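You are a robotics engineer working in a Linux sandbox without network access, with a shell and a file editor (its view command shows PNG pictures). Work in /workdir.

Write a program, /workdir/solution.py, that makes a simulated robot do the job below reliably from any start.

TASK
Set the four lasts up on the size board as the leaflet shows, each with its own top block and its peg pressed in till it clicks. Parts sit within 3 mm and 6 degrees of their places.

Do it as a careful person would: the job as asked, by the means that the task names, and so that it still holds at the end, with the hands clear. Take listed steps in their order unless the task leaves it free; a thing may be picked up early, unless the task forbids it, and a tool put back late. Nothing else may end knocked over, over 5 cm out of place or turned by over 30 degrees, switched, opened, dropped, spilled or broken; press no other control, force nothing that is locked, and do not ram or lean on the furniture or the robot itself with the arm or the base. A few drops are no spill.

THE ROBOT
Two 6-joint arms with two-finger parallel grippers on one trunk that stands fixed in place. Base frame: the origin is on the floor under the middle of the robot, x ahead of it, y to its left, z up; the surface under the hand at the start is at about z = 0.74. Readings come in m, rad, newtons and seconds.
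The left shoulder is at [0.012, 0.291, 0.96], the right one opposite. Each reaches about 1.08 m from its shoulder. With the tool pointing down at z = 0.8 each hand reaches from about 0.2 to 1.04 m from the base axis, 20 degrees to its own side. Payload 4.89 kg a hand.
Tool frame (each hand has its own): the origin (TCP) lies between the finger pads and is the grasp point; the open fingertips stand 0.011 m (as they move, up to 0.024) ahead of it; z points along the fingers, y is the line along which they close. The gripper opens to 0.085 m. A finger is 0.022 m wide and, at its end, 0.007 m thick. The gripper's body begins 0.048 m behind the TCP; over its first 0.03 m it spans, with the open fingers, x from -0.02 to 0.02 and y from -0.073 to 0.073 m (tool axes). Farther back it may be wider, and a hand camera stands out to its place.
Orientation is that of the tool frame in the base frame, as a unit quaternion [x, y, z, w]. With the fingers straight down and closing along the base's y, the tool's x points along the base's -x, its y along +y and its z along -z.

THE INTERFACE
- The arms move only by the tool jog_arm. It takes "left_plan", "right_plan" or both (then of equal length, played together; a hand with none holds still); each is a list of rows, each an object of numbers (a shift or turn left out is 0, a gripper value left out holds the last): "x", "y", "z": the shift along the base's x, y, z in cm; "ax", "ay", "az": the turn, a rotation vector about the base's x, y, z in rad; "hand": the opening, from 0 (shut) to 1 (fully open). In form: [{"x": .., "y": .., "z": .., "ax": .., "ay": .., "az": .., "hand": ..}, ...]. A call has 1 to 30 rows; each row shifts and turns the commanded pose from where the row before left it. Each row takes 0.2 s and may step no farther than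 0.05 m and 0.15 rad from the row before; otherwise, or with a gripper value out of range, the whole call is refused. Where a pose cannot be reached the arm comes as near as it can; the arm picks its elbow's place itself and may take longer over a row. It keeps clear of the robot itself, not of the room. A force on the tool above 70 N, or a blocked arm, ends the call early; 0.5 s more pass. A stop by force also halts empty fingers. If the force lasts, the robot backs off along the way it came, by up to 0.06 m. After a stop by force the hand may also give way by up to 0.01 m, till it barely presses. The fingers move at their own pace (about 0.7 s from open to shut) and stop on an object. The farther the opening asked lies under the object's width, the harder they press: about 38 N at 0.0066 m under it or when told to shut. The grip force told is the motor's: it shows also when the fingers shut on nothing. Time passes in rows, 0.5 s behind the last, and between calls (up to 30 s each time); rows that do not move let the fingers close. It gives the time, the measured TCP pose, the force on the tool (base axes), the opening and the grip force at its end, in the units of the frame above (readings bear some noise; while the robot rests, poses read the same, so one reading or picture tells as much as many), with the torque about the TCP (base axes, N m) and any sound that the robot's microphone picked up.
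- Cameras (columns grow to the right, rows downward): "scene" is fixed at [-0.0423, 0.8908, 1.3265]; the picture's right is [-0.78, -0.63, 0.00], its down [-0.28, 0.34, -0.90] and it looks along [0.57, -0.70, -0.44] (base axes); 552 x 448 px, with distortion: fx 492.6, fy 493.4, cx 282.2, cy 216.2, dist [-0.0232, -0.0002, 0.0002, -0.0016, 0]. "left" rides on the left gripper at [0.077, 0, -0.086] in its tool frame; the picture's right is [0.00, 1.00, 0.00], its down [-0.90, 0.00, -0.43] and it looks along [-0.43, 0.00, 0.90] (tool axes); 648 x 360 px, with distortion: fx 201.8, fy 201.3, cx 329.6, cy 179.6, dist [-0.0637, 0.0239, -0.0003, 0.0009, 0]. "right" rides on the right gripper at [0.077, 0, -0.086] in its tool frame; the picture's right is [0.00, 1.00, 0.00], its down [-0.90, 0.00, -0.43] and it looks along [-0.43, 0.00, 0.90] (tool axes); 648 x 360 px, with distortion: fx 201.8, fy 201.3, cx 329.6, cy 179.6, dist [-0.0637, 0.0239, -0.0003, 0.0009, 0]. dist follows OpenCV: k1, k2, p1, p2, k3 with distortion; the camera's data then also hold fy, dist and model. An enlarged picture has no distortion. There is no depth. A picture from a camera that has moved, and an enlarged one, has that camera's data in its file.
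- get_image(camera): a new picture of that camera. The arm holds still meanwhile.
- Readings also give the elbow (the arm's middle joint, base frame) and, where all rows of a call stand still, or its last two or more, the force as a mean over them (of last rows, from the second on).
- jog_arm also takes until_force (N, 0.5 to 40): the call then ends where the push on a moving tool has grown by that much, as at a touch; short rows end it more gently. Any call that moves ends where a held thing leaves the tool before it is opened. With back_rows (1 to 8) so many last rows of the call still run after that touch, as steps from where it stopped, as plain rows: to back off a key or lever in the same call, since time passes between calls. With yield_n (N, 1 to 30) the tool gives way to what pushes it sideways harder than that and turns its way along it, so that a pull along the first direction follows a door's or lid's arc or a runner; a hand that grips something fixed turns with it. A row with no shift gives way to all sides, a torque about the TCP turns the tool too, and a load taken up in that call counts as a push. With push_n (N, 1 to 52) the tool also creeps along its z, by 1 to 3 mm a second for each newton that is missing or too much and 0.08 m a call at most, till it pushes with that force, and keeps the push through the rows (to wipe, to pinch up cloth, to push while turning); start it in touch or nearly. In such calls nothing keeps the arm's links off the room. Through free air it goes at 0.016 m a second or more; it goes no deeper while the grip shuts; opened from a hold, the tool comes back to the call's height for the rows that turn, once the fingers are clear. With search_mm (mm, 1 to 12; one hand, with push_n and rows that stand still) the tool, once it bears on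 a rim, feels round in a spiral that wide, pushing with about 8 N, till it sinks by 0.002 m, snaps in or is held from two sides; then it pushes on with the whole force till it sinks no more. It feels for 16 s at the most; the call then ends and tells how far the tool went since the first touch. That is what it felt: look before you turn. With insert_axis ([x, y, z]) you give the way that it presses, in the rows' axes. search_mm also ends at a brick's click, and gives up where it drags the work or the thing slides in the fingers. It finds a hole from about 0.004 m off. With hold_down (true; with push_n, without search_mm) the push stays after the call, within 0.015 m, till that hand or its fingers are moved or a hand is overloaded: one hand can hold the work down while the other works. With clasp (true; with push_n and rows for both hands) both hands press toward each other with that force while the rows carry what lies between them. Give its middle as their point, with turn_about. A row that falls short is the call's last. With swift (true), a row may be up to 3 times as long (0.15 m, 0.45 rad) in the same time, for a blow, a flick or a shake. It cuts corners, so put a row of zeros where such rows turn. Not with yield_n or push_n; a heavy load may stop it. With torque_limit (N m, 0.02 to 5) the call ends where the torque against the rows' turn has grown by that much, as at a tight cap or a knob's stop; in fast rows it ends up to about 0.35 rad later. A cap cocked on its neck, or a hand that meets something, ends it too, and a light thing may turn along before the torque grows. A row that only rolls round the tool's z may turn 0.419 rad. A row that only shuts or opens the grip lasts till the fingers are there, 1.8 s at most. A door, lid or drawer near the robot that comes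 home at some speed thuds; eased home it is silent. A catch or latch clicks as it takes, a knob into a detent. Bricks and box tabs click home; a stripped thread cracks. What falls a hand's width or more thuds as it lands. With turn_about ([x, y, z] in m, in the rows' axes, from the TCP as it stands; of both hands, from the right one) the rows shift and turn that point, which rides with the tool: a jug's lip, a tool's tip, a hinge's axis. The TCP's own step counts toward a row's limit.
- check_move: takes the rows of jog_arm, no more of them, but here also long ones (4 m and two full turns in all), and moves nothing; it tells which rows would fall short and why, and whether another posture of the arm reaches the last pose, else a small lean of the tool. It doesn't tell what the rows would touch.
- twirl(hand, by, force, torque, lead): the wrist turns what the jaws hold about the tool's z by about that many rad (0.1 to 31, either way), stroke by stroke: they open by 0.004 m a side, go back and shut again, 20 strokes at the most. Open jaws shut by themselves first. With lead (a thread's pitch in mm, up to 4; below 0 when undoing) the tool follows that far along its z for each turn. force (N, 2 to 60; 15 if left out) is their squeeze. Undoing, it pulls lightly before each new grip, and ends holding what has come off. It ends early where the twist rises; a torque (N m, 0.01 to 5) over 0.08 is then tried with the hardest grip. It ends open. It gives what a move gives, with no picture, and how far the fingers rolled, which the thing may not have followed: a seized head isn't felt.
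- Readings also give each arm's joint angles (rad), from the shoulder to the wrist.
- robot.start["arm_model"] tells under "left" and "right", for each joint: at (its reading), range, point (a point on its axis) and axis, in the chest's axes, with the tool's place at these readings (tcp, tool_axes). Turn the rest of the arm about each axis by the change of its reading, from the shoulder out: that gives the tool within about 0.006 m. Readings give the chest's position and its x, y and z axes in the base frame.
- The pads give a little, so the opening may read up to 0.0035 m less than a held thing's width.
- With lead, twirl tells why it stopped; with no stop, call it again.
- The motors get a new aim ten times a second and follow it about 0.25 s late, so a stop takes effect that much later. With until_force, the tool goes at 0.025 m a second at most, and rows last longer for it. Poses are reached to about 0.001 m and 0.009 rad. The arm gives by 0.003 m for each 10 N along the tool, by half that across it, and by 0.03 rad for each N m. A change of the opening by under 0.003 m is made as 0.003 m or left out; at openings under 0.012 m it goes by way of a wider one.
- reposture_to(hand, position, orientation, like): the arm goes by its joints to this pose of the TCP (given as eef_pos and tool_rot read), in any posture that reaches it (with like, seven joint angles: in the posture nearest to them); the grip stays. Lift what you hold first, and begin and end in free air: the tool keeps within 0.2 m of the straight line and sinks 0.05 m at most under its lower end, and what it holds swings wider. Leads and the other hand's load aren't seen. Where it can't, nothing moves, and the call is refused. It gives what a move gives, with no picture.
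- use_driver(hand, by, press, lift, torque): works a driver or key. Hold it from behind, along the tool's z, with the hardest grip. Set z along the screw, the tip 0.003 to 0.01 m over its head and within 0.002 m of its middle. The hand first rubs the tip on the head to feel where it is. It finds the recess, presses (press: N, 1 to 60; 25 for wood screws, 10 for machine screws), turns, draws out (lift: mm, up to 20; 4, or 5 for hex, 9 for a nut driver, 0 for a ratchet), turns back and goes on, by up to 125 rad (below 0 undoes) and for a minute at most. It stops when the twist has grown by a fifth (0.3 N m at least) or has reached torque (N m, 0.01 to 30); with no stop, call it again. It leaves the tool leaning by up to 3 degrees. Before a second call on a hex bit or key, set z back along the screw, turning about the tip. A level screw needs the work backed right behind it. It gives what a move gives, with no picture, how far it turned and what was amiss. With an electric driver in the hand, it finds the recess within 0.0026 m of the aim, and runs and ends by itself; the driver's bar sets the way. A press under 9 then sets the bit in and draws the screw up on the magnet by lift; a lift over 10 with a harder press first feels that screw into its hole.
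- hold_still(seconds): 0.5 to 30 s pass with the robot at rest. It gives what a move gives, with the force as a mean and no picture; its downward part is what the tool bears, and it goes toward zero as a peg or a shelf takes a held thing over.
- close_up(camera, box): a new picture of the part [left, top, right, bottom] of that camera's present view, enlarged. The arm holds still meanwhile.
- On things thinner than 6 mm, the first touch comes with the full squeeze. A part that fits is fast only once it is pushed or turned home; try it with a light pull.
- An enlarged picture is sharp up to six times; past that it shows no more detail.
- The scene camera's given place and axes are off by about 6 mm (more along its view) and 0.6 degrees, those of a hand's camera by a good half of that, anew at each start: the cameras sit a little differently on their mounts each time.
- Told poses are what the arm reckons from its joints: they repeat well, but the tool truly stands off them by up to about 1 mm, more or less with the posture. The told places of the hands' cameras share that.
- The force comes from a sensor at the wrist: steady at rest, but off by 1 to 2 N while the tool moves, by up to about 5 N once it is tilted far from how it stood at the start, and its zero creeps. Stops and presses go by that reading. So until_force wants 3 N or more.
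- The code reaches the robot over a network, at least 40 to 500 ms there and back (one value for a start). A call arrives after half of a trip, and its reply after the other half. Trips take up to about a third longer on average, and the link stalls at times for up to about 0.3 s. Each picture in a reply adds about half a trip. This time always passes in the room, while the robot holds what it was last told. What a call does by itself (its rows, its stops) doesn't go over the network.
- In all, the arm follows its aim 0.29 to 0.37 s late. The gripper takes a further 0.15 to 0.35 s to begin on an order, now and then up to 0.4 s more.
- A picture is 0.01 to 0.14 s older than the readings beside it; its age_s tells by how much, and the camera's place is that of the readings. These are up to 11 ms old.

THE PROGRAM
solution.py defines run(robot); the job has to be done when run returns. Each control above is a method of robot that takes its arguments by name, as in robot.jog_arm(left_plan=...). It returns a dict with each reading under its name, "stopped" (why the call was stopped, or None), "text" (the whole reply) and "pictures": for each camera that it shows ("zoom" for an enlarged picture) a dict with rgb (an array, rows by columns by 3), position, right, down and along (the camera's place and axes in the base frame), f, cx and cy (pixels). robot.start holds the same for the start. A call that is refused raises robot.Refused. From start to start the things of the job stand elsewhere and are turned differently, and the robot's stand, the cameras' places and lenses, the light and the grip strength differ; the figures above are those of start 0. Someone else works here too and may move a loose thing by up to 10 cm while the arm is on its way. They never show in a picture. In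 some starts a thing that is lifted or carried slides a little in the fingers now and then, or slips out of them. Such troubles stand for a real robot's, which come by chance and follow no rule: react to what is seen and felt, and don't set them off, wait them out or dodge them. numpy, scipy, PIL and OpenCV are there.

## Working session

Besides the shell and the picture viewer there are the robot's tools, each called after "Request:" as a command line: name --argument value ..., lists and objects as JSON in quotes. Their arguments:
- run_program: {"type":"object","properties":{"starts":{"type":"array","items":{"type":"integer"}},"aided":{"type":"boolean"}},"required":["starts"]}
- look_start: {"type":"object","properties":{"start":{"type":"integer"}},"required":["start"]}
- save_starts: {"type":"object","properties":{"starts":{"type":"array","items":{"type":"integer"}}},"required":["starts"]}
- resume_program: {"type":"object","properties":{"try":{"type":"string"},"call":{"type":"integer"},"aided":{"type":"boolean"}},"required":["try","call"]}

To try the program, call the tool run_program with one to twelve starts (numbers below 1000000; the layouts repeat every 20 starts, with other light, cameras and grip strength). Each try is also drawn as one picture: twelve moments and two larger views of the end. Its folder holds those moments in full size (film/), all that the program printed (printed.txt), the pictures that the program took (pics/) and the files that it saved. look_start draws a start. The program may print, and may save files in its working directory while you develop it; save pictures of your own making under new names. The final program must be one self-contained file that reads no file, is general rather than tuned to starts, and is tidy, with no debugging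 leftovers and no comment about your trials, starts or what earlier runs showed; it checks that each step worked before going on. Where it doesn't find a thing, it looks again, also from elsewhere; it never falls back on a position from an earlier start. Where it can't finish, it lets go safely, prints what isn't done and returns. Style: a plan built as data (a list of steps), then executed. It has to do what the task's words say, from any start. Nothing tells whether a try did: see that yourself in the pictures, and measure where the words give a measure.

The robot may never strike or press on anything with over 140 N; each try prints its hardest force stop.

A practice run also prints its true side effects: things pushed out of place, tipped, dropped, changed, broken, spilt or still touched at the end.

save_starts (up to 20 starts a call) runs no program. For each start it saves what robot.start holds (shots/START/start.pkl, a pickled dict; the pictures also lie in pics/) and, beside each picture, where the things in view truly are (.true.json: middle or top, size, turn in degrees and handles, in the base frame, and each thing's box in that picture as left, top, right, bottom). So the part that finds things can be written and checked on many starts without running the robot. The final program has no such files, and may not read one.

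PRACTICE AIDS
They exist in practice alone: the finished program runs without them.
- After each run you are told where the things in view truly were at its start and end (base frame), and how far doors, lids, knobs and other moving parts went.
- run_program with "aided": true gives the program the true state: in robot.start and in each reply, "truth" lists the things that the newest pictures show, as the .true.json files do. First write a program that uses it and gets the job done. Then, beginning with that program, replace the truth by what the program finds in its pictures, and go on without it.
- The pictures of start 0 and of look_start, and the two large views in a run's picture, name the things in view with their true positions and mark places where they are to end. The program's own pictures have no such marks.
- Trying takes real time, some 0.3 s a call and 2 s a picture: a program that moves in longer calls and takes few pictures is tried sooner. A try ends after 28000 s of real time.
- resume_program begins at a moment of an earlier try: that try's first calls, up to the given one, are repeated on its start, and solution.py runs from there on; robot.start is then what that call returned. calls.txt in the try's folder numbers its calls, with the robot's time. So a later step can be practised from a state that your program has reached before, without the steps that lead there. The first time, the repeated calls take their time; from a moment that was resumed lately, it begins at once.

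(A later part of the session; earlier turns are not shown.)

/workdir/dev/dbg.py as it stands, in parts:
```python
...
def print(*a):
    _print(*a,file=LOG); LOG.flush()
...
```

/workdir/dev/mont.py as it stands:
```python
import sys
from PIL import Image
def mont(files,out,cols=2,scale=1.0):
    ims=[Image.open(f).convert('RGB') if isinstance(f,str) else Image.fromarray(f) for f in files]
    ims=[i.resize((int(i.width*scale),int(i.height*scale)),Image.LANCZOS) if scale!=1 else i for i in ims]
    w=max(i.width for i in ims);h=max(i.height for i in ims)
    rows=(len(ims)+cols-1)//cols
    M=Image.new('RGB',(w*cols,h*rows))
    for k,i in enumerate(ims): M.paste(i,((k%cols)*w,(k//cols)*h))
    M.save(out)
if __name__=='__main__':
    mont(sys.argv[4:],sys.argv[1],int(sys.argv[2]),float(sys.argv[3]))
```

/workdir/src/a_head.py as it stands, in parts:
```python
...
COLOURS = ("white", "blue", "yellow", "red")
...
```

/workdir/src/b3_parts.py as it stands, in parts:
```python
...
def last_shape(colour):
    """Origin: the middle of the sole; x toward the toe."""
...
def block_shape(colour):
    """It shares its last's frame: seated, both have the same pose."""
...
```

View /workdir/pics/a.png

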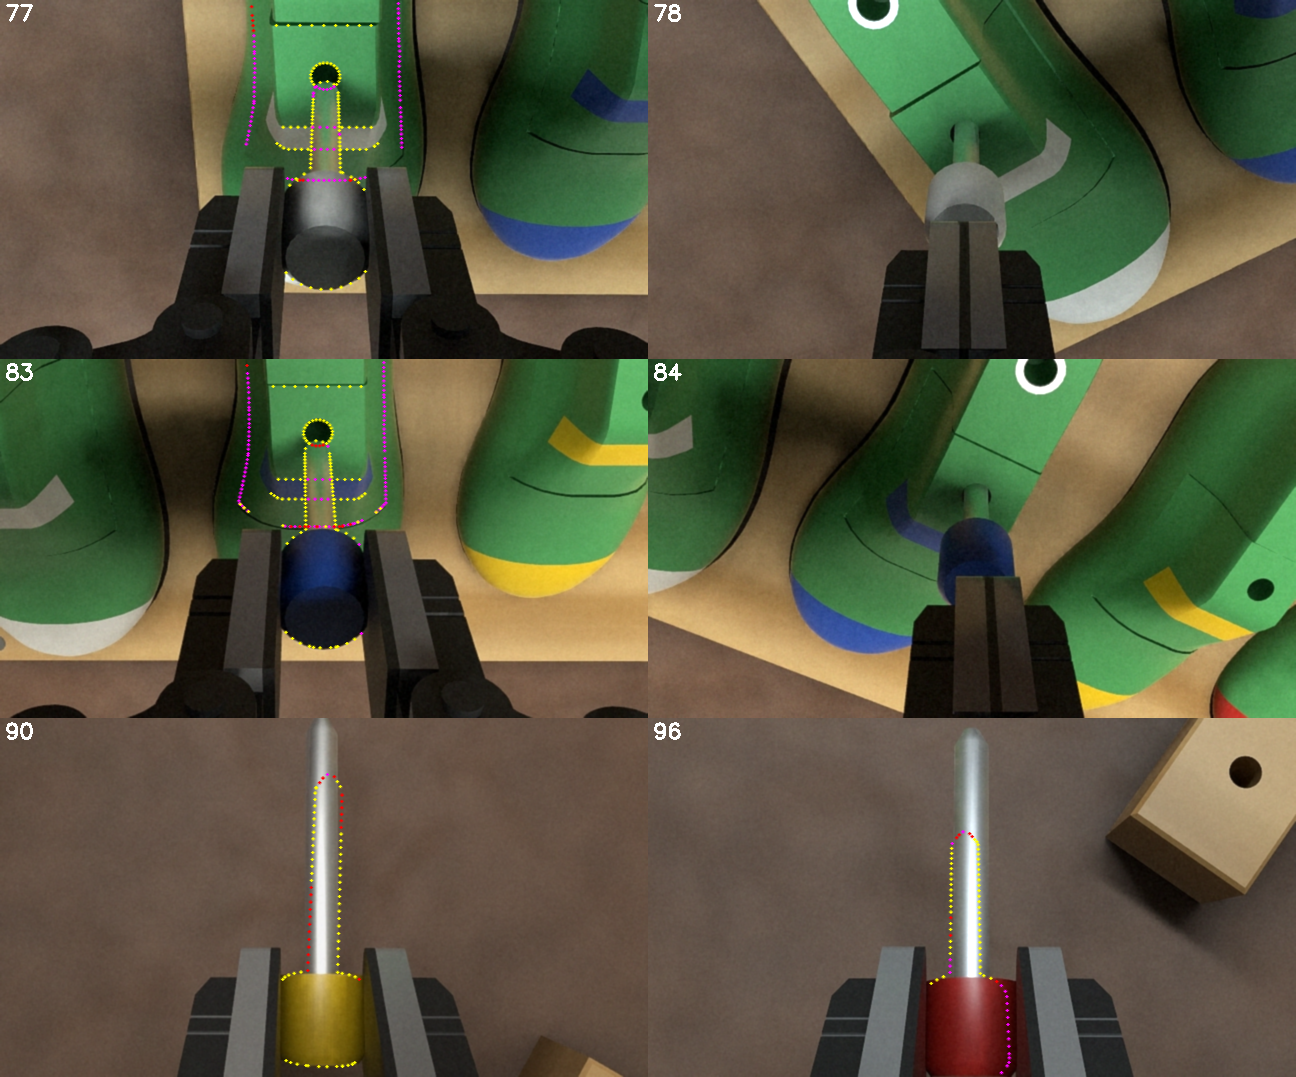

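```bash
cd /workdir && cut -c1-200 runs/015_start43/dbg.txt | awk '/top block (left|right)/{f=1} f' ; echo ------; cut -c1-170 runs/015_start55/dbg.txt | tail -32
```

```text
== white top block right cost 1.1 tilt 0 cam h w 29 [ 0.66 -0.24  0.76] t 279.5 call 137
  #47 confirm white top block 1.00 1.00 [0.5 0.4 0.  0.  0.  0.9]
  feel pick_up False [0.4 0.5 1.4] [-0.3 -0.1 -0.1]
  #48 hold 1.00/1.00 [-0.2  1.2 -0.5 -0.   0.1  0.4] open 29.2
  #49 hold 0.98/0.98 [ 0.1  0.  -0.1  0.  -0.  -0.1] open 29.2
  #49 sight_base white last 0.82 0.14 [-0.8  0.6  0.   0.  -0.   0.2]
  #50 hold 0.96/0.96 [ 0.  -0.  -0.1 -0.1  0.   0.1] open 29.2
  #50 sight_base white last 0.61 0.20 [-0.7  0.1 -0.  -0.  -0.  -0.3]
  feel put_in True [-0.2  0.1  5.1] [-0.2 -0.1  0.4]
  #51 sight_base white last 0.83 0.47 [-0.8 -0.1  0.  -0.  -0.  -0.1]
  #51 check white top block 0.97 0.82 [ 0.8 -0.8  0.1 -0.4 -0.3 -0.5]
== blue top block left cost 0.6 tilt 0 cam t w 29 [0.61 0.62 0.76] t 314.1 call 156
  #52 confirm blue top block 0.99 1.00 [ 0.7 -0.7  0.   0.   0.  -0.7]
  feel pick_up False [ 0.5  0.1 -0.8] [ 0.3  0.1 -0.2]
  #53 hold 0.93/0.93 [-0.1  0.9  0.  -0.1  0.2 -0.2] open 30.8
  #54 hold 0.95/0.95 [ 0.1  0.  -0.1  0.1  0.2 -0.1] open 30.8
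  #54 sight_base blue last 1.00 0.12 [-0.7  1.   0.   0.   0.  -0.3]
  #55 hold 0.96/0.96 [ 0.   0.  -0.1  0.1 -0.3  0.1] open 30.8
  #55 sight_base blue last 0.99 0.21 [-1.   1.2 -0.  -0.  -0.  -0.4]
  feel put_in True [ 0.1 -0.7  4.1] [ 0.2 -0.5  0.7]
  #56 sight_base blue last 0.89 0.41 [-1.3  1.   0.   0.  -0.  -0.4]
  #56 check blue top block 0.81 0.82 [-0.   2.7 -0.3  1.9 -0.6  0.8]
== yellow top block right cost 0.6 tilt 0 cam t w 29 [ 0.65 -0.43  0.76] t 351.9 call 175
  #57 confirm yellow top block 0.94 1.00 [-1.1 -0.2  0.   0.   0.  -0.3]
  feel pick_up False [0.2 0.7 1. ] [-0.3 -0.2  0.1]
  #58 hold 0.98/0.98 [ 0.   1.2 -0.5 -0.2 -0.   0.4] open 28.1
  #59 hold 0.96/0.96 [ 0.1  0.1 -0.   0.1  0.  -0.1] open 28.1
  #59 sight_base yellow last 0.97 0.13 [-0.  -0.6  0.  -0.  -0.   0.2]
  #60 hold 0.97/0.97 [ 0.1 -0.  -0.1 -0.2 -0.2 -0.2] open 28.1
  #60 sight_base yellow last 0.96 0.18 [-0.7 -0.9  0.  -0.   0.   0.3]
  feel put_in True [ 0.5 -0.2 17.6] [-0.5 -0.2 -0.8]
  #61 hold 0.96/0.96 [ 0.3 -0.  -0.2 -0.1 -1.2 -0. ] open 28.1
  #61 sight_base yellow last 0.94 0.20 [-0.8 -0.7  0.  -0.  -0.   0.1]
  #62 hold 0.96/0.96 [ 0.  -0.  -0.  -0.1 -0.2 -0.1] open 28.1
  #62 sight_base yellow last 0.94 0.20 [-0.8 -0.8  0.  -0.  -0.   0. ]
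  feel put_in True [ 0.4 -0.1  5.9] [ 2.6  0.  -1.4]
  #63 sight_base yellow last 0.79 0.36 [-0.7 -0.7  0.  -0.  -0.   0.1]
  #63 check yellow top block 0.86 0.86 [ 0.4  3.  -0.   2.4 -0.6  0.7]
== red top block left cost 1.1 tilt 0 cam h w 29 [0.78 0.41 0.75] t 401.2 call 201
  #64 confirm red top block 1.00 1.00 [ 1.6  0.1  0.   0.   0.  -0.5]
  feel pick_up False [ 0.5 -0.2 -0.4] [ 0.1 -0.3  0.2]
  #65 hold 0.99/0.99 [ 0.1 -0.6 -0.3  0.2  0.2 -0.2] open 27.3
  #66 hold 0.90/0.90 [ 0.4 -0.1 -0.4 -0.   0.2  0.2] open 27.3
  #66 sight_base red last 0.87 0.20 [-0.4  0.7  0.  -0.   0.  -0.4]
  #67 hold 0.84/0.84 [-0.   0.   0.   0.1 -0.  -0.1] open 27.3
  #67 sight_base red last 0.97 0.29 [-0.2  0.5  0.   0.  -0.  -0.4]
  feel put_in True [ 0.6 -0.1  4.2] [ 0.6 -0.2  0.2]
  #68 sight_base red last 0.94 0.60 [-0.3  0.7  0.   0.   0.  -0.4]
  #68 check red top block 0.88 0.84 [ 0.  -1.2  0.2 -1.3  0.1  0.5]
== white peg left cost 0.0 tilt 0 cam h w 16 [0.64 0.52 0.8 ] t 442.1 call 221
  #69 confirm white peg 1.00 0.57 [ 0.3 -0.1  0.   0.   0.   3.3]
  feel pick_up False [ 0.4 -0.1 -0.6] [0.5 0.  0. ]
  #70 hold 0.97/0.97 [ 0.1 -0.4  0.1  0.8  0.9  0. ] open 15.9
  #71 hold 0.97/0.97 [-0.1 -0.1  0.2 -0.1  0.   0.1] open 15.9
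  #71 sight_base white top block 0.80 0.69 [ 0.2  0.1  0.   0.  -0.   0.2]
  #72 hold 0.94/0.94 [-0.1  0.1  0.1  0.   0.1  0. ] open 15.9
  #72 sight_base white top block 0.85 0.62 [ 0.5  0.3  0.   0.  -0.   0.2]
  feel put_in True [0.2 0.4 5. ] [ 0.7 -0.2 -3.9]
  feel press True [-0.1 -0.8 30.2] [ 0.3 -0.1 -0.3]
 head True [-0.1 -0.8 26.2 -0.1  0.1 -0.2] [ 0.3 -0.1 -0.3]
 push 8 [ 0.4  0.2 24.5 -0.2  0.1 -0.2] [-0.55  0.2   7.34]
 push 15 [ 0.3  0.  16.3 -0.3 -0.1 -0.2] [-0.88  0.12 10.48]
  SOUND heard: snap t 491.0
 push 22 [ 0.4 -0.6  0.6 -0.1 -0.1 -0.2] [-1.23  1.01 14.25]
 push 30 [ 0.4 -0.6  0.5 -0.1  0.  -0.2] [-4.02  3.3  29.21]
 push 40 [ 0.4 -0.5  0.5 -0.2 -0.2 -0.2] [-5.67  4.69 39.06]
t: 496.7
left_eef_pos: [0.5718, -0.0389, 0.8643]
left_tool_rot: [0.266, 0.964, -0.001, 0.002]
left_contact_force: [-5.6, 4.8, 40.3]
left_mean force: [-5.67, 4.69, 39.06]
left_wrist_torque: [0.2, 0.42, -0.01]
left_opening: 0.0
left_finger_force: 29.5
left_joint angles: [0.534, 0.6, 0.0, 1.522, 2.124, 1.569, -0.003]
left_elbow: [0.2631, 0.292, 1.3112]
right_eef_pos: [0.3278, -0.5502, 1.081]
right_tool_rot: [0.002, 1.0, -0.002, -0.003]
right_contact_force: [-0.1, 0.3, -0.3]
right_mean force: [-0.07, 0.19, -0.12]
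right_wrist_torque: [-0.03, -0.03, 0.02]
right_opening: 0.0383
right_finger_force: 0.0
right_joint angles: [-0.911, -0.555, 0.0, 2.122, 1.566, 1.576, -0.908]
right_elbow: [-0.072, -0.239, 1.321]
left joints allow a turn about the tool's z of: [2.967, -2.967]
chest position: [-0.001, 0.0001, 0.96]
chest axes: [[1.0, 0.0, 0.0009], [0.0, 1.0, -0.0002], [-0.0009, 0.0002, 1.0]] ['stopped', 'text', 't', 'left_eef_pos', 'left_tool_rot', 'left_contact_force', 'left_mean force', 'left_wrist_torque', 'l
  #74 sight_base white top block 0.91 0.70 [-0.1  0.4  0.   0.  -0.   0.3]
  #74 check white peg 1.00 0.51 [-0.5 -0.3  0.1  0.2 -0.3 -1.2]
== blue peg right cost 0.0 tilt 0 cam h w 16 [ 0.59 -0.34  0.79] t 501.3 call 252
  #75 confirm blue peg 0.75 0.56 [-0.9 -1.1  0.   0.   0.  -3.3]
  feel pick_up False [ 0.3 -0.8  0. ] [-0.1 -0.5  0.3]
  #76 hold 0.47/0.59 [-7.8  0.5  9.   0.7 -6.   0.3] open 15.9
  #77 hold 0.84/0.94 [ 4.7 -0.1 -8.2 -0.   7.   0.2] open 15.9
  #77 sight_base blue top block 0.66 0.32 [ 1.4  2.7  0.  -0.   0.   1. ]
  #78 hold 0.88/0.88 [ 0.1  0.1  0.1  0.1 -0.1 -0. ] open 15.9
  #78 sight_base blue top block 0.63 0.53 [ 1.2  3.3  0.  -0.  -0.   0.8]
  feel put_in True [-0.2 -0.5 28.8] [0.  0.1 1.1]
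  #79 hold 0.85/0.90 [-1.5 -0.1  1.6 -0.   0.9  0.1] open 15.9
  #79 sight_base blue top block 0.51 0.50 [ 1.5  3.5  0.  -0.   0.   0.6]
  #80 hold 0.86/0.86 [-0.1 -0.1 -0.1 -0.1  0.2  0.1] open 15.9
  #80 sight_base blue top block 0.54 0.52 [ 1.7  4.2  0.  -0.  -0.   0.7]
  feel put_in True [-0.4 -0.8 27.3] [-0.1  0.3  0.6]
  #81 hold 0.89/0.89 [-0.   0.1 -0.1  0.   0.2  0. ] open 15.9
  #81 sight_base blue top block 0.49 0.49 [ 1.7  4.3 -0.   0.   0.   0.2]
SETBACK the blue top block is not to be seen in its place
------
  #59 sight_base white last 0.93 0.21 [0.8 1.1 0.  0.  0.  0.4]
  feel put_in True [-0.1 -0.   4.4] [-0.4 -0.4  1.2]
  #60 sight_base white last 0.89 0.49 [ 0.6  0.9  0.   0.  -0.   0.1]
  #60 check white top block 0.99 0.84 [ 0.5 -0.5 -0.  -0.3 -0.2  0.1]
== blue top block left cost 0.6 tilt 0 cam t w 29 [0.77 0.29 0.76] t 363.9 call 202
  #61 confirm blue top block 0.99 1.00 [ 1.2  0.2  0.   0.   0.  -0.8]
  feel pick_up False [-0.3  0.5 -0.3] [-0.1  0.3  0.2]
  #62 hold 0.93/0.93 [ 0.1  0.6 -0.6 -0.1  0.3 -0. ] open 30.7
  #63 hold 0.96/0.96 [ 0.1  0.  -0.   0.1  0.1 -0. ] open 30.7
  #63 sight_base blue last 0.97 0.11 [-0.5 -0.6  0.   0.  -0.  -0.4]
  #64 hold 0.96/0.96 [ 0.   0.  -0.   0.1 -0.1  0. ] open 30.7
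  #64 sight_base blue last 0.97 0.18 [-1.  -0.9  0.   0.  -0.  -0.1]
  feel put_in True [ 1.3 -0.7  4.3] [-0.7  0.2  0.3]
  #65 sight_base blue last 0.82 0.41 [-0.4 -0.9  0.  -0.  -0.  -0.4]
  #65 check blue top block 0.88 0.83 [ 1.6  0.9  0.7  1.7 -1.3  0.1]
== yellow top block right cost 1.6 tilt 0 cam h w 29 [ 0.75 -0.33  0.76] t 403.1 call 222
  #66 confirm yellow top block 0.99 1.00 [ 0.2  0.6  0.   0.   0.  -0.3]
  feel pick_up False [-0.5  1.3  0.5] [-0.2 -0.4  1.1]
  #67 hold 0.98/0.98 [ 0.6  1.7 -0.1  0.1  0.  -0.7] open 28.5
  #68 hold 0.70/0.71 [ 0.3  0.1 -0.4  0.1  0.2 -0.2] open 28.5
  #68 sight_base yellow last 0.82 0.18 [ 0.4  1.7 -0.  -0.  -0.  -0. ]
  #69 hold 0.71/0.73 [ 0.   0.  -0.1  0.1  0.   0. ] open 28.5
  #69 sight_base yellow last 0.85 0.30 [ 0.4  1.9 -0.   0.   0.   0.6]
  feel put_in True [-0.3  0.2 15.8] [ 0.1 -0.6 -0.5]
  #70 hold 0.89/0.89 [ 1.2  0.1  1.7  0.2 -9.1  0.1] open 28.5
  #70 sight_base yellow last 0.79 0.24 [ 0.3  1.8  0.  -0.   0.   0.1]
  #71 hold 0.59/0.89 [ -7.6   0.5   6.5  -2.6 -22.   -1.3] open 28.5
  #71 sight_base yellow last 0.74 0.17 [ 0.3  1.5  0.   0.  -0.   0.2]
  feel put_in True [ 3.7 -0.7 20.8] [ 1.4  0.3 -1.5]
  #72 hold 0.32/1.00 [ 8.7 -0.  -0.3  2.4 -1.5  1.5] open 28.0
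  #72 sight_base yellow last 1.00 0.04 [ 0.1  1.9 -0.  -0.  -0.  -0.1]
SETBACK the right hand did not get where it was sent (None)
```

```bash
cd /workdir && grep -v "sight_base\|confirm" runs/015_start44/dbg.txt | cut -c1-150 | head -90
```

```text
== white last left cost 0.7 tilt 0 cam h w 28 [0.68 0.45 0.76] t 85.4 call 40
  feel pick_up False [ 0.8 -0.1  0.2] [-0.7 -0.5  0.8]
  #20 hold 0.88/0.88 [-1.7 -0.3  0.5  0.1  4.4  2.5] open 28.1
  #21 hold 0.28/1.00 [-2.1 -0.2  2.6  0.2 13.   1. ] open 28.1
  #22 hold 0.86/0.86 [-0.1  0.2 -0.2 -0.4  1.2 -0.7] open 28.1
  feel put_in True [ 0.2 -0.2  7. ] [-1.2 -0.7 -3.3]
  #23 hold 0.74/0.81 [-1.1 -0.1  1.3 -0.   4.8  0. ] open 28.1
  #24 hold 0.78/0.83 [-0.9 -0.1  0.8  0.   7.   0.2] open 28.1
  feel put_in True [-0.2 -0.4  7.1] [-1.8 -0.4 -1.6]
  #25 hold 0.77/0.77 [ 0.6 -0.1  0.4  0.1  4.1 -0.1] open 28.1
  #26 hold 0.78/0.83 [-0.2 -0.2  0.3 -0.3  2.   0.1] open 28.1
  feel put_in True [0.2 0.2 6.6] [-1.8 -0.3 -2.8]
  #27 hold 0.68/0.72 [-1.4 -0.   1.9 -0.3  5.7 -0. ] open 28.1
  #28 hold 0.75/0.86 [-0.9  0.   0.3  0.2  3.   0.1] open 28.1
  feel put_in True [0.  0.3 6.8] [-2.2 -0.7 -2.1]
SETBACK the white last does not go in
  feel put_down True [ 0.3 -0.3 14.9] [-1.9  0.1 -2.2]
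== white last left cost 0.0 tilt 0 cam t w 28 [0.31 0.04 0.76] t 156.6 call 80
  feel pick_up False [ 0.1 -0.2  1.4] [ 0.6  0.5 -0.6]
  #30 hold 0.93/0.93 [-0.3  0.   1.1 -0.3 -0.5  2. ] open 28.1
  #31 hold 0.92/0.92 [ 1.4  0.1  0.4  0.3 -6.9  0.2] open 28.1
  #32 hold 0.93/0.93 [ 0.2 -0.1  0.1  0.1 -1.3  0.1] open 28.1
  feel put_in True [ 0.1 -0.1  6.7] [-1.  -0.3 -2.2]
  #33 hold 0.92/0.92 [ 0.8  0.   1.1 -0.1 -6.3 -0.2] open 28.1
  #34 hold 0.93/0.93 [ 0.8  0.1  1.1  0.2 -5.6  0.1] open 28.1
  feel put_in True [ 0.3 -0.4  6.3] [-0.7  0.2 -2.7]
  #35 hold 0.95/0.95 [ 0.9 -0.1  1.2  0.  -6.3 -0.1] open 28.1
  #36 hold 0.48/0.95 [ 0.7  0.   1.6  0.1 -6.1  0. ] open 28.1
  feel put_in True [-0.4 -0.3  5.4] [-1.4  0.4 -3. ]
  #37 check white last 0.91 1.00 [-2.2 -0.3  0.2  0.   1.3 -0.5]
SETBACK the white last does not sit in its place
  find white last True [38, 39] ([0.581, -0.042, 0.772], 'up', array([-0.03,  0.01,  1.  ]))
== white last left cost 0.3 tilt 1 cam t w 28 [ 0.58 -0.04  0.77] t 222.2 call 117
  feel pick_up False [ 0.5  0.6 -0.3] [-0.1 -0.3 -0.1]
  #41 hold 0.89/0.89 [ 0.8 -1.  -0.8 -0.1 -0.9  2.1] open 28.4
  #42 hold 0.90/0.90 [-0.1 -0.1  0.1 -0.  -0.   0.1] open 28.4
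  #43 hold 0.91/0.91 [ 0.   0.  -0.1  0.2 -0.1  0.1] open 28.4
  feel put_in True [0.2 0.3 3.8] [-0.4 -0.3 -2.6]
  #44 check white last 0.95 0.94 [ 0.5  0.3 -0.1 -0.1 -0.7  0. ]
== blue last right cost 0.0 tilt 0 cam t w 26 [ 0.61 -0.13  0.76] t 263.6 call 137
  feel pick_up False [0.6 0.2 0.8] [ 0.   0.1 -0.1]
  #46 hold 0.91/0.91 [ 0.2 -0.   0.1 -0.1 -0.2  1.4] open 26.4
  #47 hold 0.87/0.87 [-0.1  0.1 -0.1 -0.1 -0.  -0. ] open 26.4
  #48 hold 0.88/0.88 [ 0.1  0.   0.   0.  -0.   0. ] open 26.4
  feel put_in True [-0.2  0.5  4.1] [ 0.1  0.4 -1.7]
  #49 check blue last 0.92 1.00 [ 0.1  0.  -0.1  0.1  0.1  0. ]
== yellow last left cost 0.0 tilt 0 cam t w 24 [0.49 0.32 0.76] t 308.0 call 158
  feel pick_up False [ 0.6 -0.3 -0.1] [-0.7  0.1 -0.5]
  #51 hold 0.93/0.93 [-0.  -0.6 -0.  -0.1  0.3  2.3] open 24.4
  #52 hold 0.88/0.88 [-0.1  0.  -0.  -0.1  0.  -0. ] open 24.4
  #53 hold 0.87/0.87 [-0.   0.  -0.1 -0.2 -0.  -0.1] open 24.4
  feel put_in True [0.3 0.4 4.3] [ 0.1 -0.1 -2.1]
  #54 check yellow last 0.95 1.00 [ 0.8 -0.1  0.3 -0.3 -0.2 -0.1]
== red last right cost 0.5 tilt 0 cam t w 22 [ 0.5  -0.23  0.76] t 349.0 call 178
  feel pick_up False [-0.4  0.1 -0.8] [0.  0.1 0.5]
  #56 hold 0.92/0.92 [ 0.5 -0.2  0.1 -0.3 -0.3  2.1] open 22.4
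  #57 hold 0.90/0.90 [ 0.1  0.1  0.   0.  -0.1  0. ] open 22.4
  #58 hold 0.89/0.89 [ 0. -0. -0.  0. -0.  0.] open 22.4
  feel put_in True [ 0.5 -0.   7.9] [-0.4  0.  -1.3]
  #59 hold 0.88/0.88 [ 0.3  0.   0.1 -0.1 -2.3  0. ] open 22.4
  #60 hold 0.92/0.92 [ 0.1  0.  -0.1  0.1 -0.1  0. ] open 22.4
  feel put_in True [-0.3  0.3  8. ] [ 0.1 -0.1 -1.3]
  #61 hold 0.93/0.93 [ 0.4  0.1  0.1  0.  -2.3  0. ] open 22.4
  #62 hold 0.94/0.94 [-0.1 -0.   0.1 -0.   0.1 -0. ] open 22.4
  feel put_in True [0.4 0.8 4.6] [0.6 0.3 0.2]
  #63 check red last 0.89 1.00 [ 0.6 -0.6  0.1  0.   0.   0. ]
== white top block right cost 0.6 tilt 0 cam t w 29 [ 0.54 -0.45  0.76] t 403.0 call 211
  feel pick_up False [-0.2  0.4 -0.7] [-0.1 -0.4  0.4]
  #65 hold 0.94/0.94 [ 0.4  0.1 -0.2  0.3 -0.2  0.1] open 29.6
  #66 hold 0.96/0.96 [ 0.1 -0.  -0.1 -0.2  0.2 -0. ] open 29.6
  #67 hold 0.89/0.89 [-1.5  0.  -0.  -0.1 -7.2 -0.2] open 29.6
  feel put_in True [ 0.3 -0.2 13.1] [ 0.7  0.1 -0.6]
  #68 hold 0.88/0.88 [-0.3  0.1 -0.3 -0.2 -0.2  0.4] open 29.6
  #69 hold 0.92/0.92 [-0.   0.   0.   0.  -0.   0.1] open 29.6
  feel put_in True [-0.1  0.9 12.4] [0.6 0.1 0.1]
  #70 hold 0.89/0.89 [-0.1  0.1 -0.   0.1  0.1  0.1] open 29.6
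  #71 hold 0.92/0.92 [-0.  -0.1  0.  -0.1  0.  -0.1] open 29.6
  feel put_in True [ 0.2  0.3 12.5] [0.2 0.1 0.1]
  #72 hold 0.89/0.89 [-0.1 -0.  -0.  -0.   0.   0.1] open 29.6
  #73 hold 0.90/0.90 [ 0.  -0.   0.  -0.2 -0.  -0.2] open 29.6
  feel put_in True [ 0.5  0.3 12.1] [ 0.3 -0.2 -0.6]
SETBACK the white top block does not go in
  feel put_down True [ 0.  -0.1 17.2] [ 0.5  1.  -0.4]
== white top block right cost 0.6 tilt 0 cam t w 29 [ 0.56 -0.21  0.76] t 493.9 call 253
  feel pick_up False [ 0.3  0.4 -0.1] [ 0.4 -0.4  0.3]
  #75 hold 0.94/0.94 [ 0.7  0.3 -0.2  0.  -0.1  0.1] open 29.6
  #76 hold 0.95/0.95 [ 0.1  0.  -0.1 -0.1  0.1 -0. ] open 29.6
  #77 hold 0.89/0.89 [-1.3  0.   0.  -0.1 -7.1 -0.2] open 29.6
  feel put_in True [ 1.4  0.  13.6] [3.6 0.9 0.1]
  #78 hold 0.92/0.92 [ 0.1  0.1 -0.1  0.1 -0.6  0.1] open 29.6
```

```bash
cd /workdir && grep -v "sight_base\|confirm" runs/015_start44/dbg.txt | cut -c1-150 | tail -n +91; python3 dev/show.py 015_start44 21 24 27 33 66 67
```

```text
  #79 hold 0.93/0.93 [ 0.   0.1 -0.   0.1 -0.1  0.2] open 29.6
  feel put_in True [ 0.1  0.1 12.8] [ 0.8 -0.1  0.3]
  #80 hold 0.85/0.85 [-0.2 -0.3 -0.3 -0.6  0.4  0.1] open 29.6
  #81 hold 0.88/0.88 [ 0.  -0.2 -0.1 -0.2  0.  -0.1] open 29.6
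  feel put_in True [-0.1  0.4 13.5] [ 0.2  0.  -0.1]
  #82 hold 0.85/0.96 [1.2 0.2 0.4 0.3 9.3 0.2] open 29.6
  #83 hold 0.91/0.91 [ 0.   0.1  0.   0.1 -0.1  0.1] open 29.6
  feel put_in True [0.2 0.  4.4] [ 0.  -0.4  0.4]
  #84 check white top block 0.89 0.81 [ 1.3  3.4 -0.2  2.1 -0.4  0.3]
SETBACK the white top block does not sit in its place
  find white top block True [85, 86] ([0.586, -0.042, 0.799], 'up', array([ 0.07, -0.05,  1.  ]))
== white top block right cost 2.1 tilt 4 cam h w 29 [ 0.59 -0.04  0.8 ] t 570.9 call 299
SETBACK the white top block is not where it was
  find white top block True [88, 89] ([0.586, -0.042, 0.799], 'up', array([ 0.07, -0.06,  1.  ]))
== white top block right cost 2.1 tilt 5 cam h w 29 [ 0.59 -0.04  0.8 ] t 593.9 call 309
SETBACK the white top block is not where it was
  find white top block True [91, 92] ([0.586, -0.042, 0.799], 'up', array([ 0.07, -0.06,  1.  ]))
== white top block right cost 2.1 tilt 4 cam h w 29 [ 0.59 -0.04  0.8 ] t 617.2 call 319
SETBACK the white top block is not where it was
  find white top block True [94, 95] ([0.586, -0.041, 0.798], 'up', array([ 0.06, -0.05,  1.  ]))
== white top block right cost 2.1 tilt 4 cam h w 29 [ 0.59 -0.04  0.8 ] t 640.7 call 329
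SETBACK the white top block is not where it was
== blue top block left cost 0.6 tilt 0 cam t w 29 [0.71 0.35 0.76] t 652.5 call 333
  feel pick_up False [-0.   0.5 -0.3] [-0.2 -0.2 -0.2]
  #98 hold 0.93/0.93 [-0.2  0.7 -0.4 -0.   0.1 -0. ] open 30.4
  #99 hold 0.94/0.94 [ 0.1  0.  -0.   0.   0.  -0. ] open 30.4
  #100 hold 0.94/0.94 [ 0.   0.  -0.   0.  -0.2  0. ] open 30.4
  feel put_in True [0.4 0.1 4.3] [ 0.1 -0.6  0.1]
  #101 check blue top block 0.81 0.86 [-0.4 -3.8 -0.5 -3.6  0.   1.3]
SETBACK the blue top block does not sit in its place
  find blue top block True [102, 103] ([0.579, 0.051, 0.796], 'up', array([0.06, 0.02, 1.  ]))
== blue top block left cost 2.1 tilt 3 cam h w 29 [0.58 0.05 0.8 ] t 707.0 call 359
  feel pick_up False [ 0.4  0.3 -0.4] [-0.5 -0.6  0. ]
  #105 hold 0.86/0.86 [-1.9  0.6  0.5  0.8  4.5  3. ] open 28.4
  #106 hold 0.80/0.81 [-0.4  0.   0.5  0.1  0.  -0.1] open 28.4
  #107 hold 0.77/0.79 [-0.   0.1  0.  -0.2 -0.1 -0.4] open 28.4
  feel put_in True [ 0.6 -0.9  4.5] [ 0.  -0.3  0.2]
  #108 check blue top block 0.96 0.82 [-0.1 -0.3  0.6 -0.2  0.1  1.1]
== yellow top block right cost 0.6 tilt 0 cam t w 29 [ 0.72 -0.37  0.76] t 740.1 call 377
  feel pick_up False [-0.3 -0.   0.1] [0.  0.  0.5]
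  #110 hold 0.88/0.88 [-0.5  0.6 -0.3 -0.2  0.1  0.1] open 29.1
  #111 hold 0.99/0.99 [ 0.1  0.  -0.1  0.   0.1  0.1] open 28.8
  #112 hold 0.97/0.97 [ 0.1  0.  -0.1  0.  -0.1 -0. ] open 28.8
  feel put_in True [-0.3 -0.   3.7] [ 0.3 -0.3  1.3]
  #113 check yellow top block 0.86 0.82 [ 0.6  2.8 -0.3  2.7 -0.  -0.1]
== red top block left cost 1.1 tilt 0 cam h w 29 [0.71 0.63 0.75] t 776.1 call 394
  feel pick_up False [-1.1 -0.1  1.5] [-0.1  0.3 -0.5]
  #115 hold 0.97/0.97 [ 0.2  0.8 -0.4  0.3  0.2 -0.6] open 26.0
  #116 hold 0.92/0.92 [ 0.2  0.  -0.2  0.1  0.1 -0.2] open 26.0
  #117 hold 0.77/0.78 [-0.  -0.   0.1  0.1  0.  -0.1] open 26.0
  feel put_in True [-0.2  0.9  4.2] [ 0.1 -0.6 -0.1]
  #118 check red top block 0.90 0.83 [ 0.1 -1.1  0.5 -1.7 -0.7  0.4]
```

View /workdir/pics/a.png

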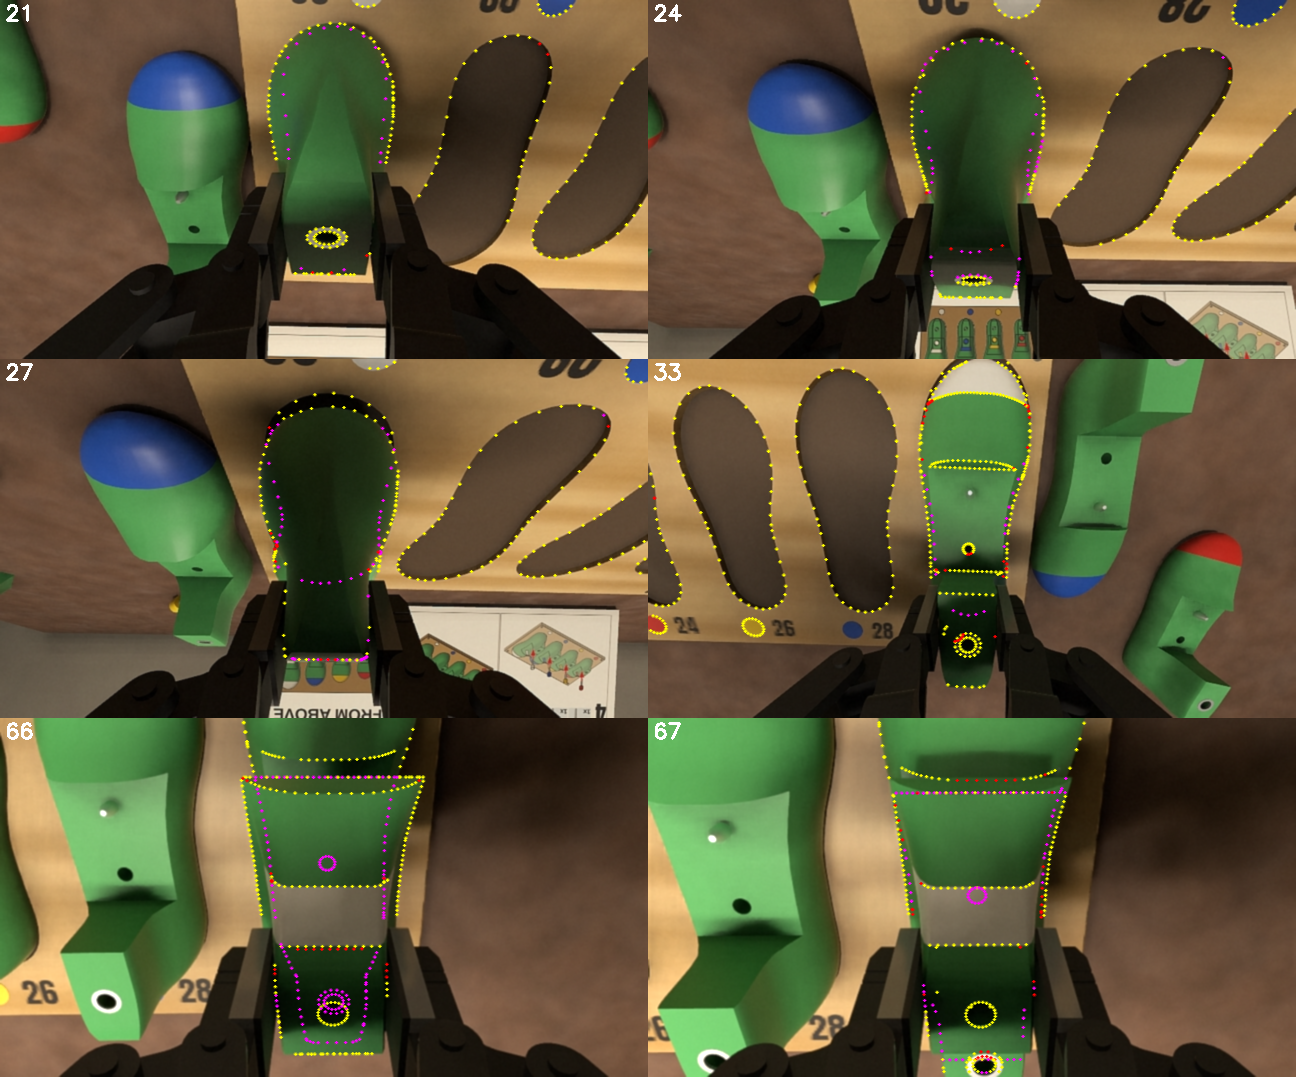

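```bash
cd /workdir && python3 dev/show.py 014 91 92 98 100 && cp pics/a.png pics/b.png && python3 dev/show.py 015_start43 56 76 78 81 && python3 dev/mont.py pics/c.png 1 0.85 pics/b.png pics/a.png && python3 -c "
exec(open('dev/lib.py').read())
for c in COLOURS: print(last_shape(c).centre*1000, block_shape(c).centre*1000)"
```

```text
[-11.7483   1.0092  21.9645] [-9.3763  2.3176 48.7176]
[-10.9402   0.9397  20.4537] [-8.7248  2.1588 45.3677]
[-10.1322   0.8703  18.9429] [-8.0734  1.9999 42.0178]
[-9.3241  0.8009 17.4321] [-7.422   1.8411 38.668 ]
```

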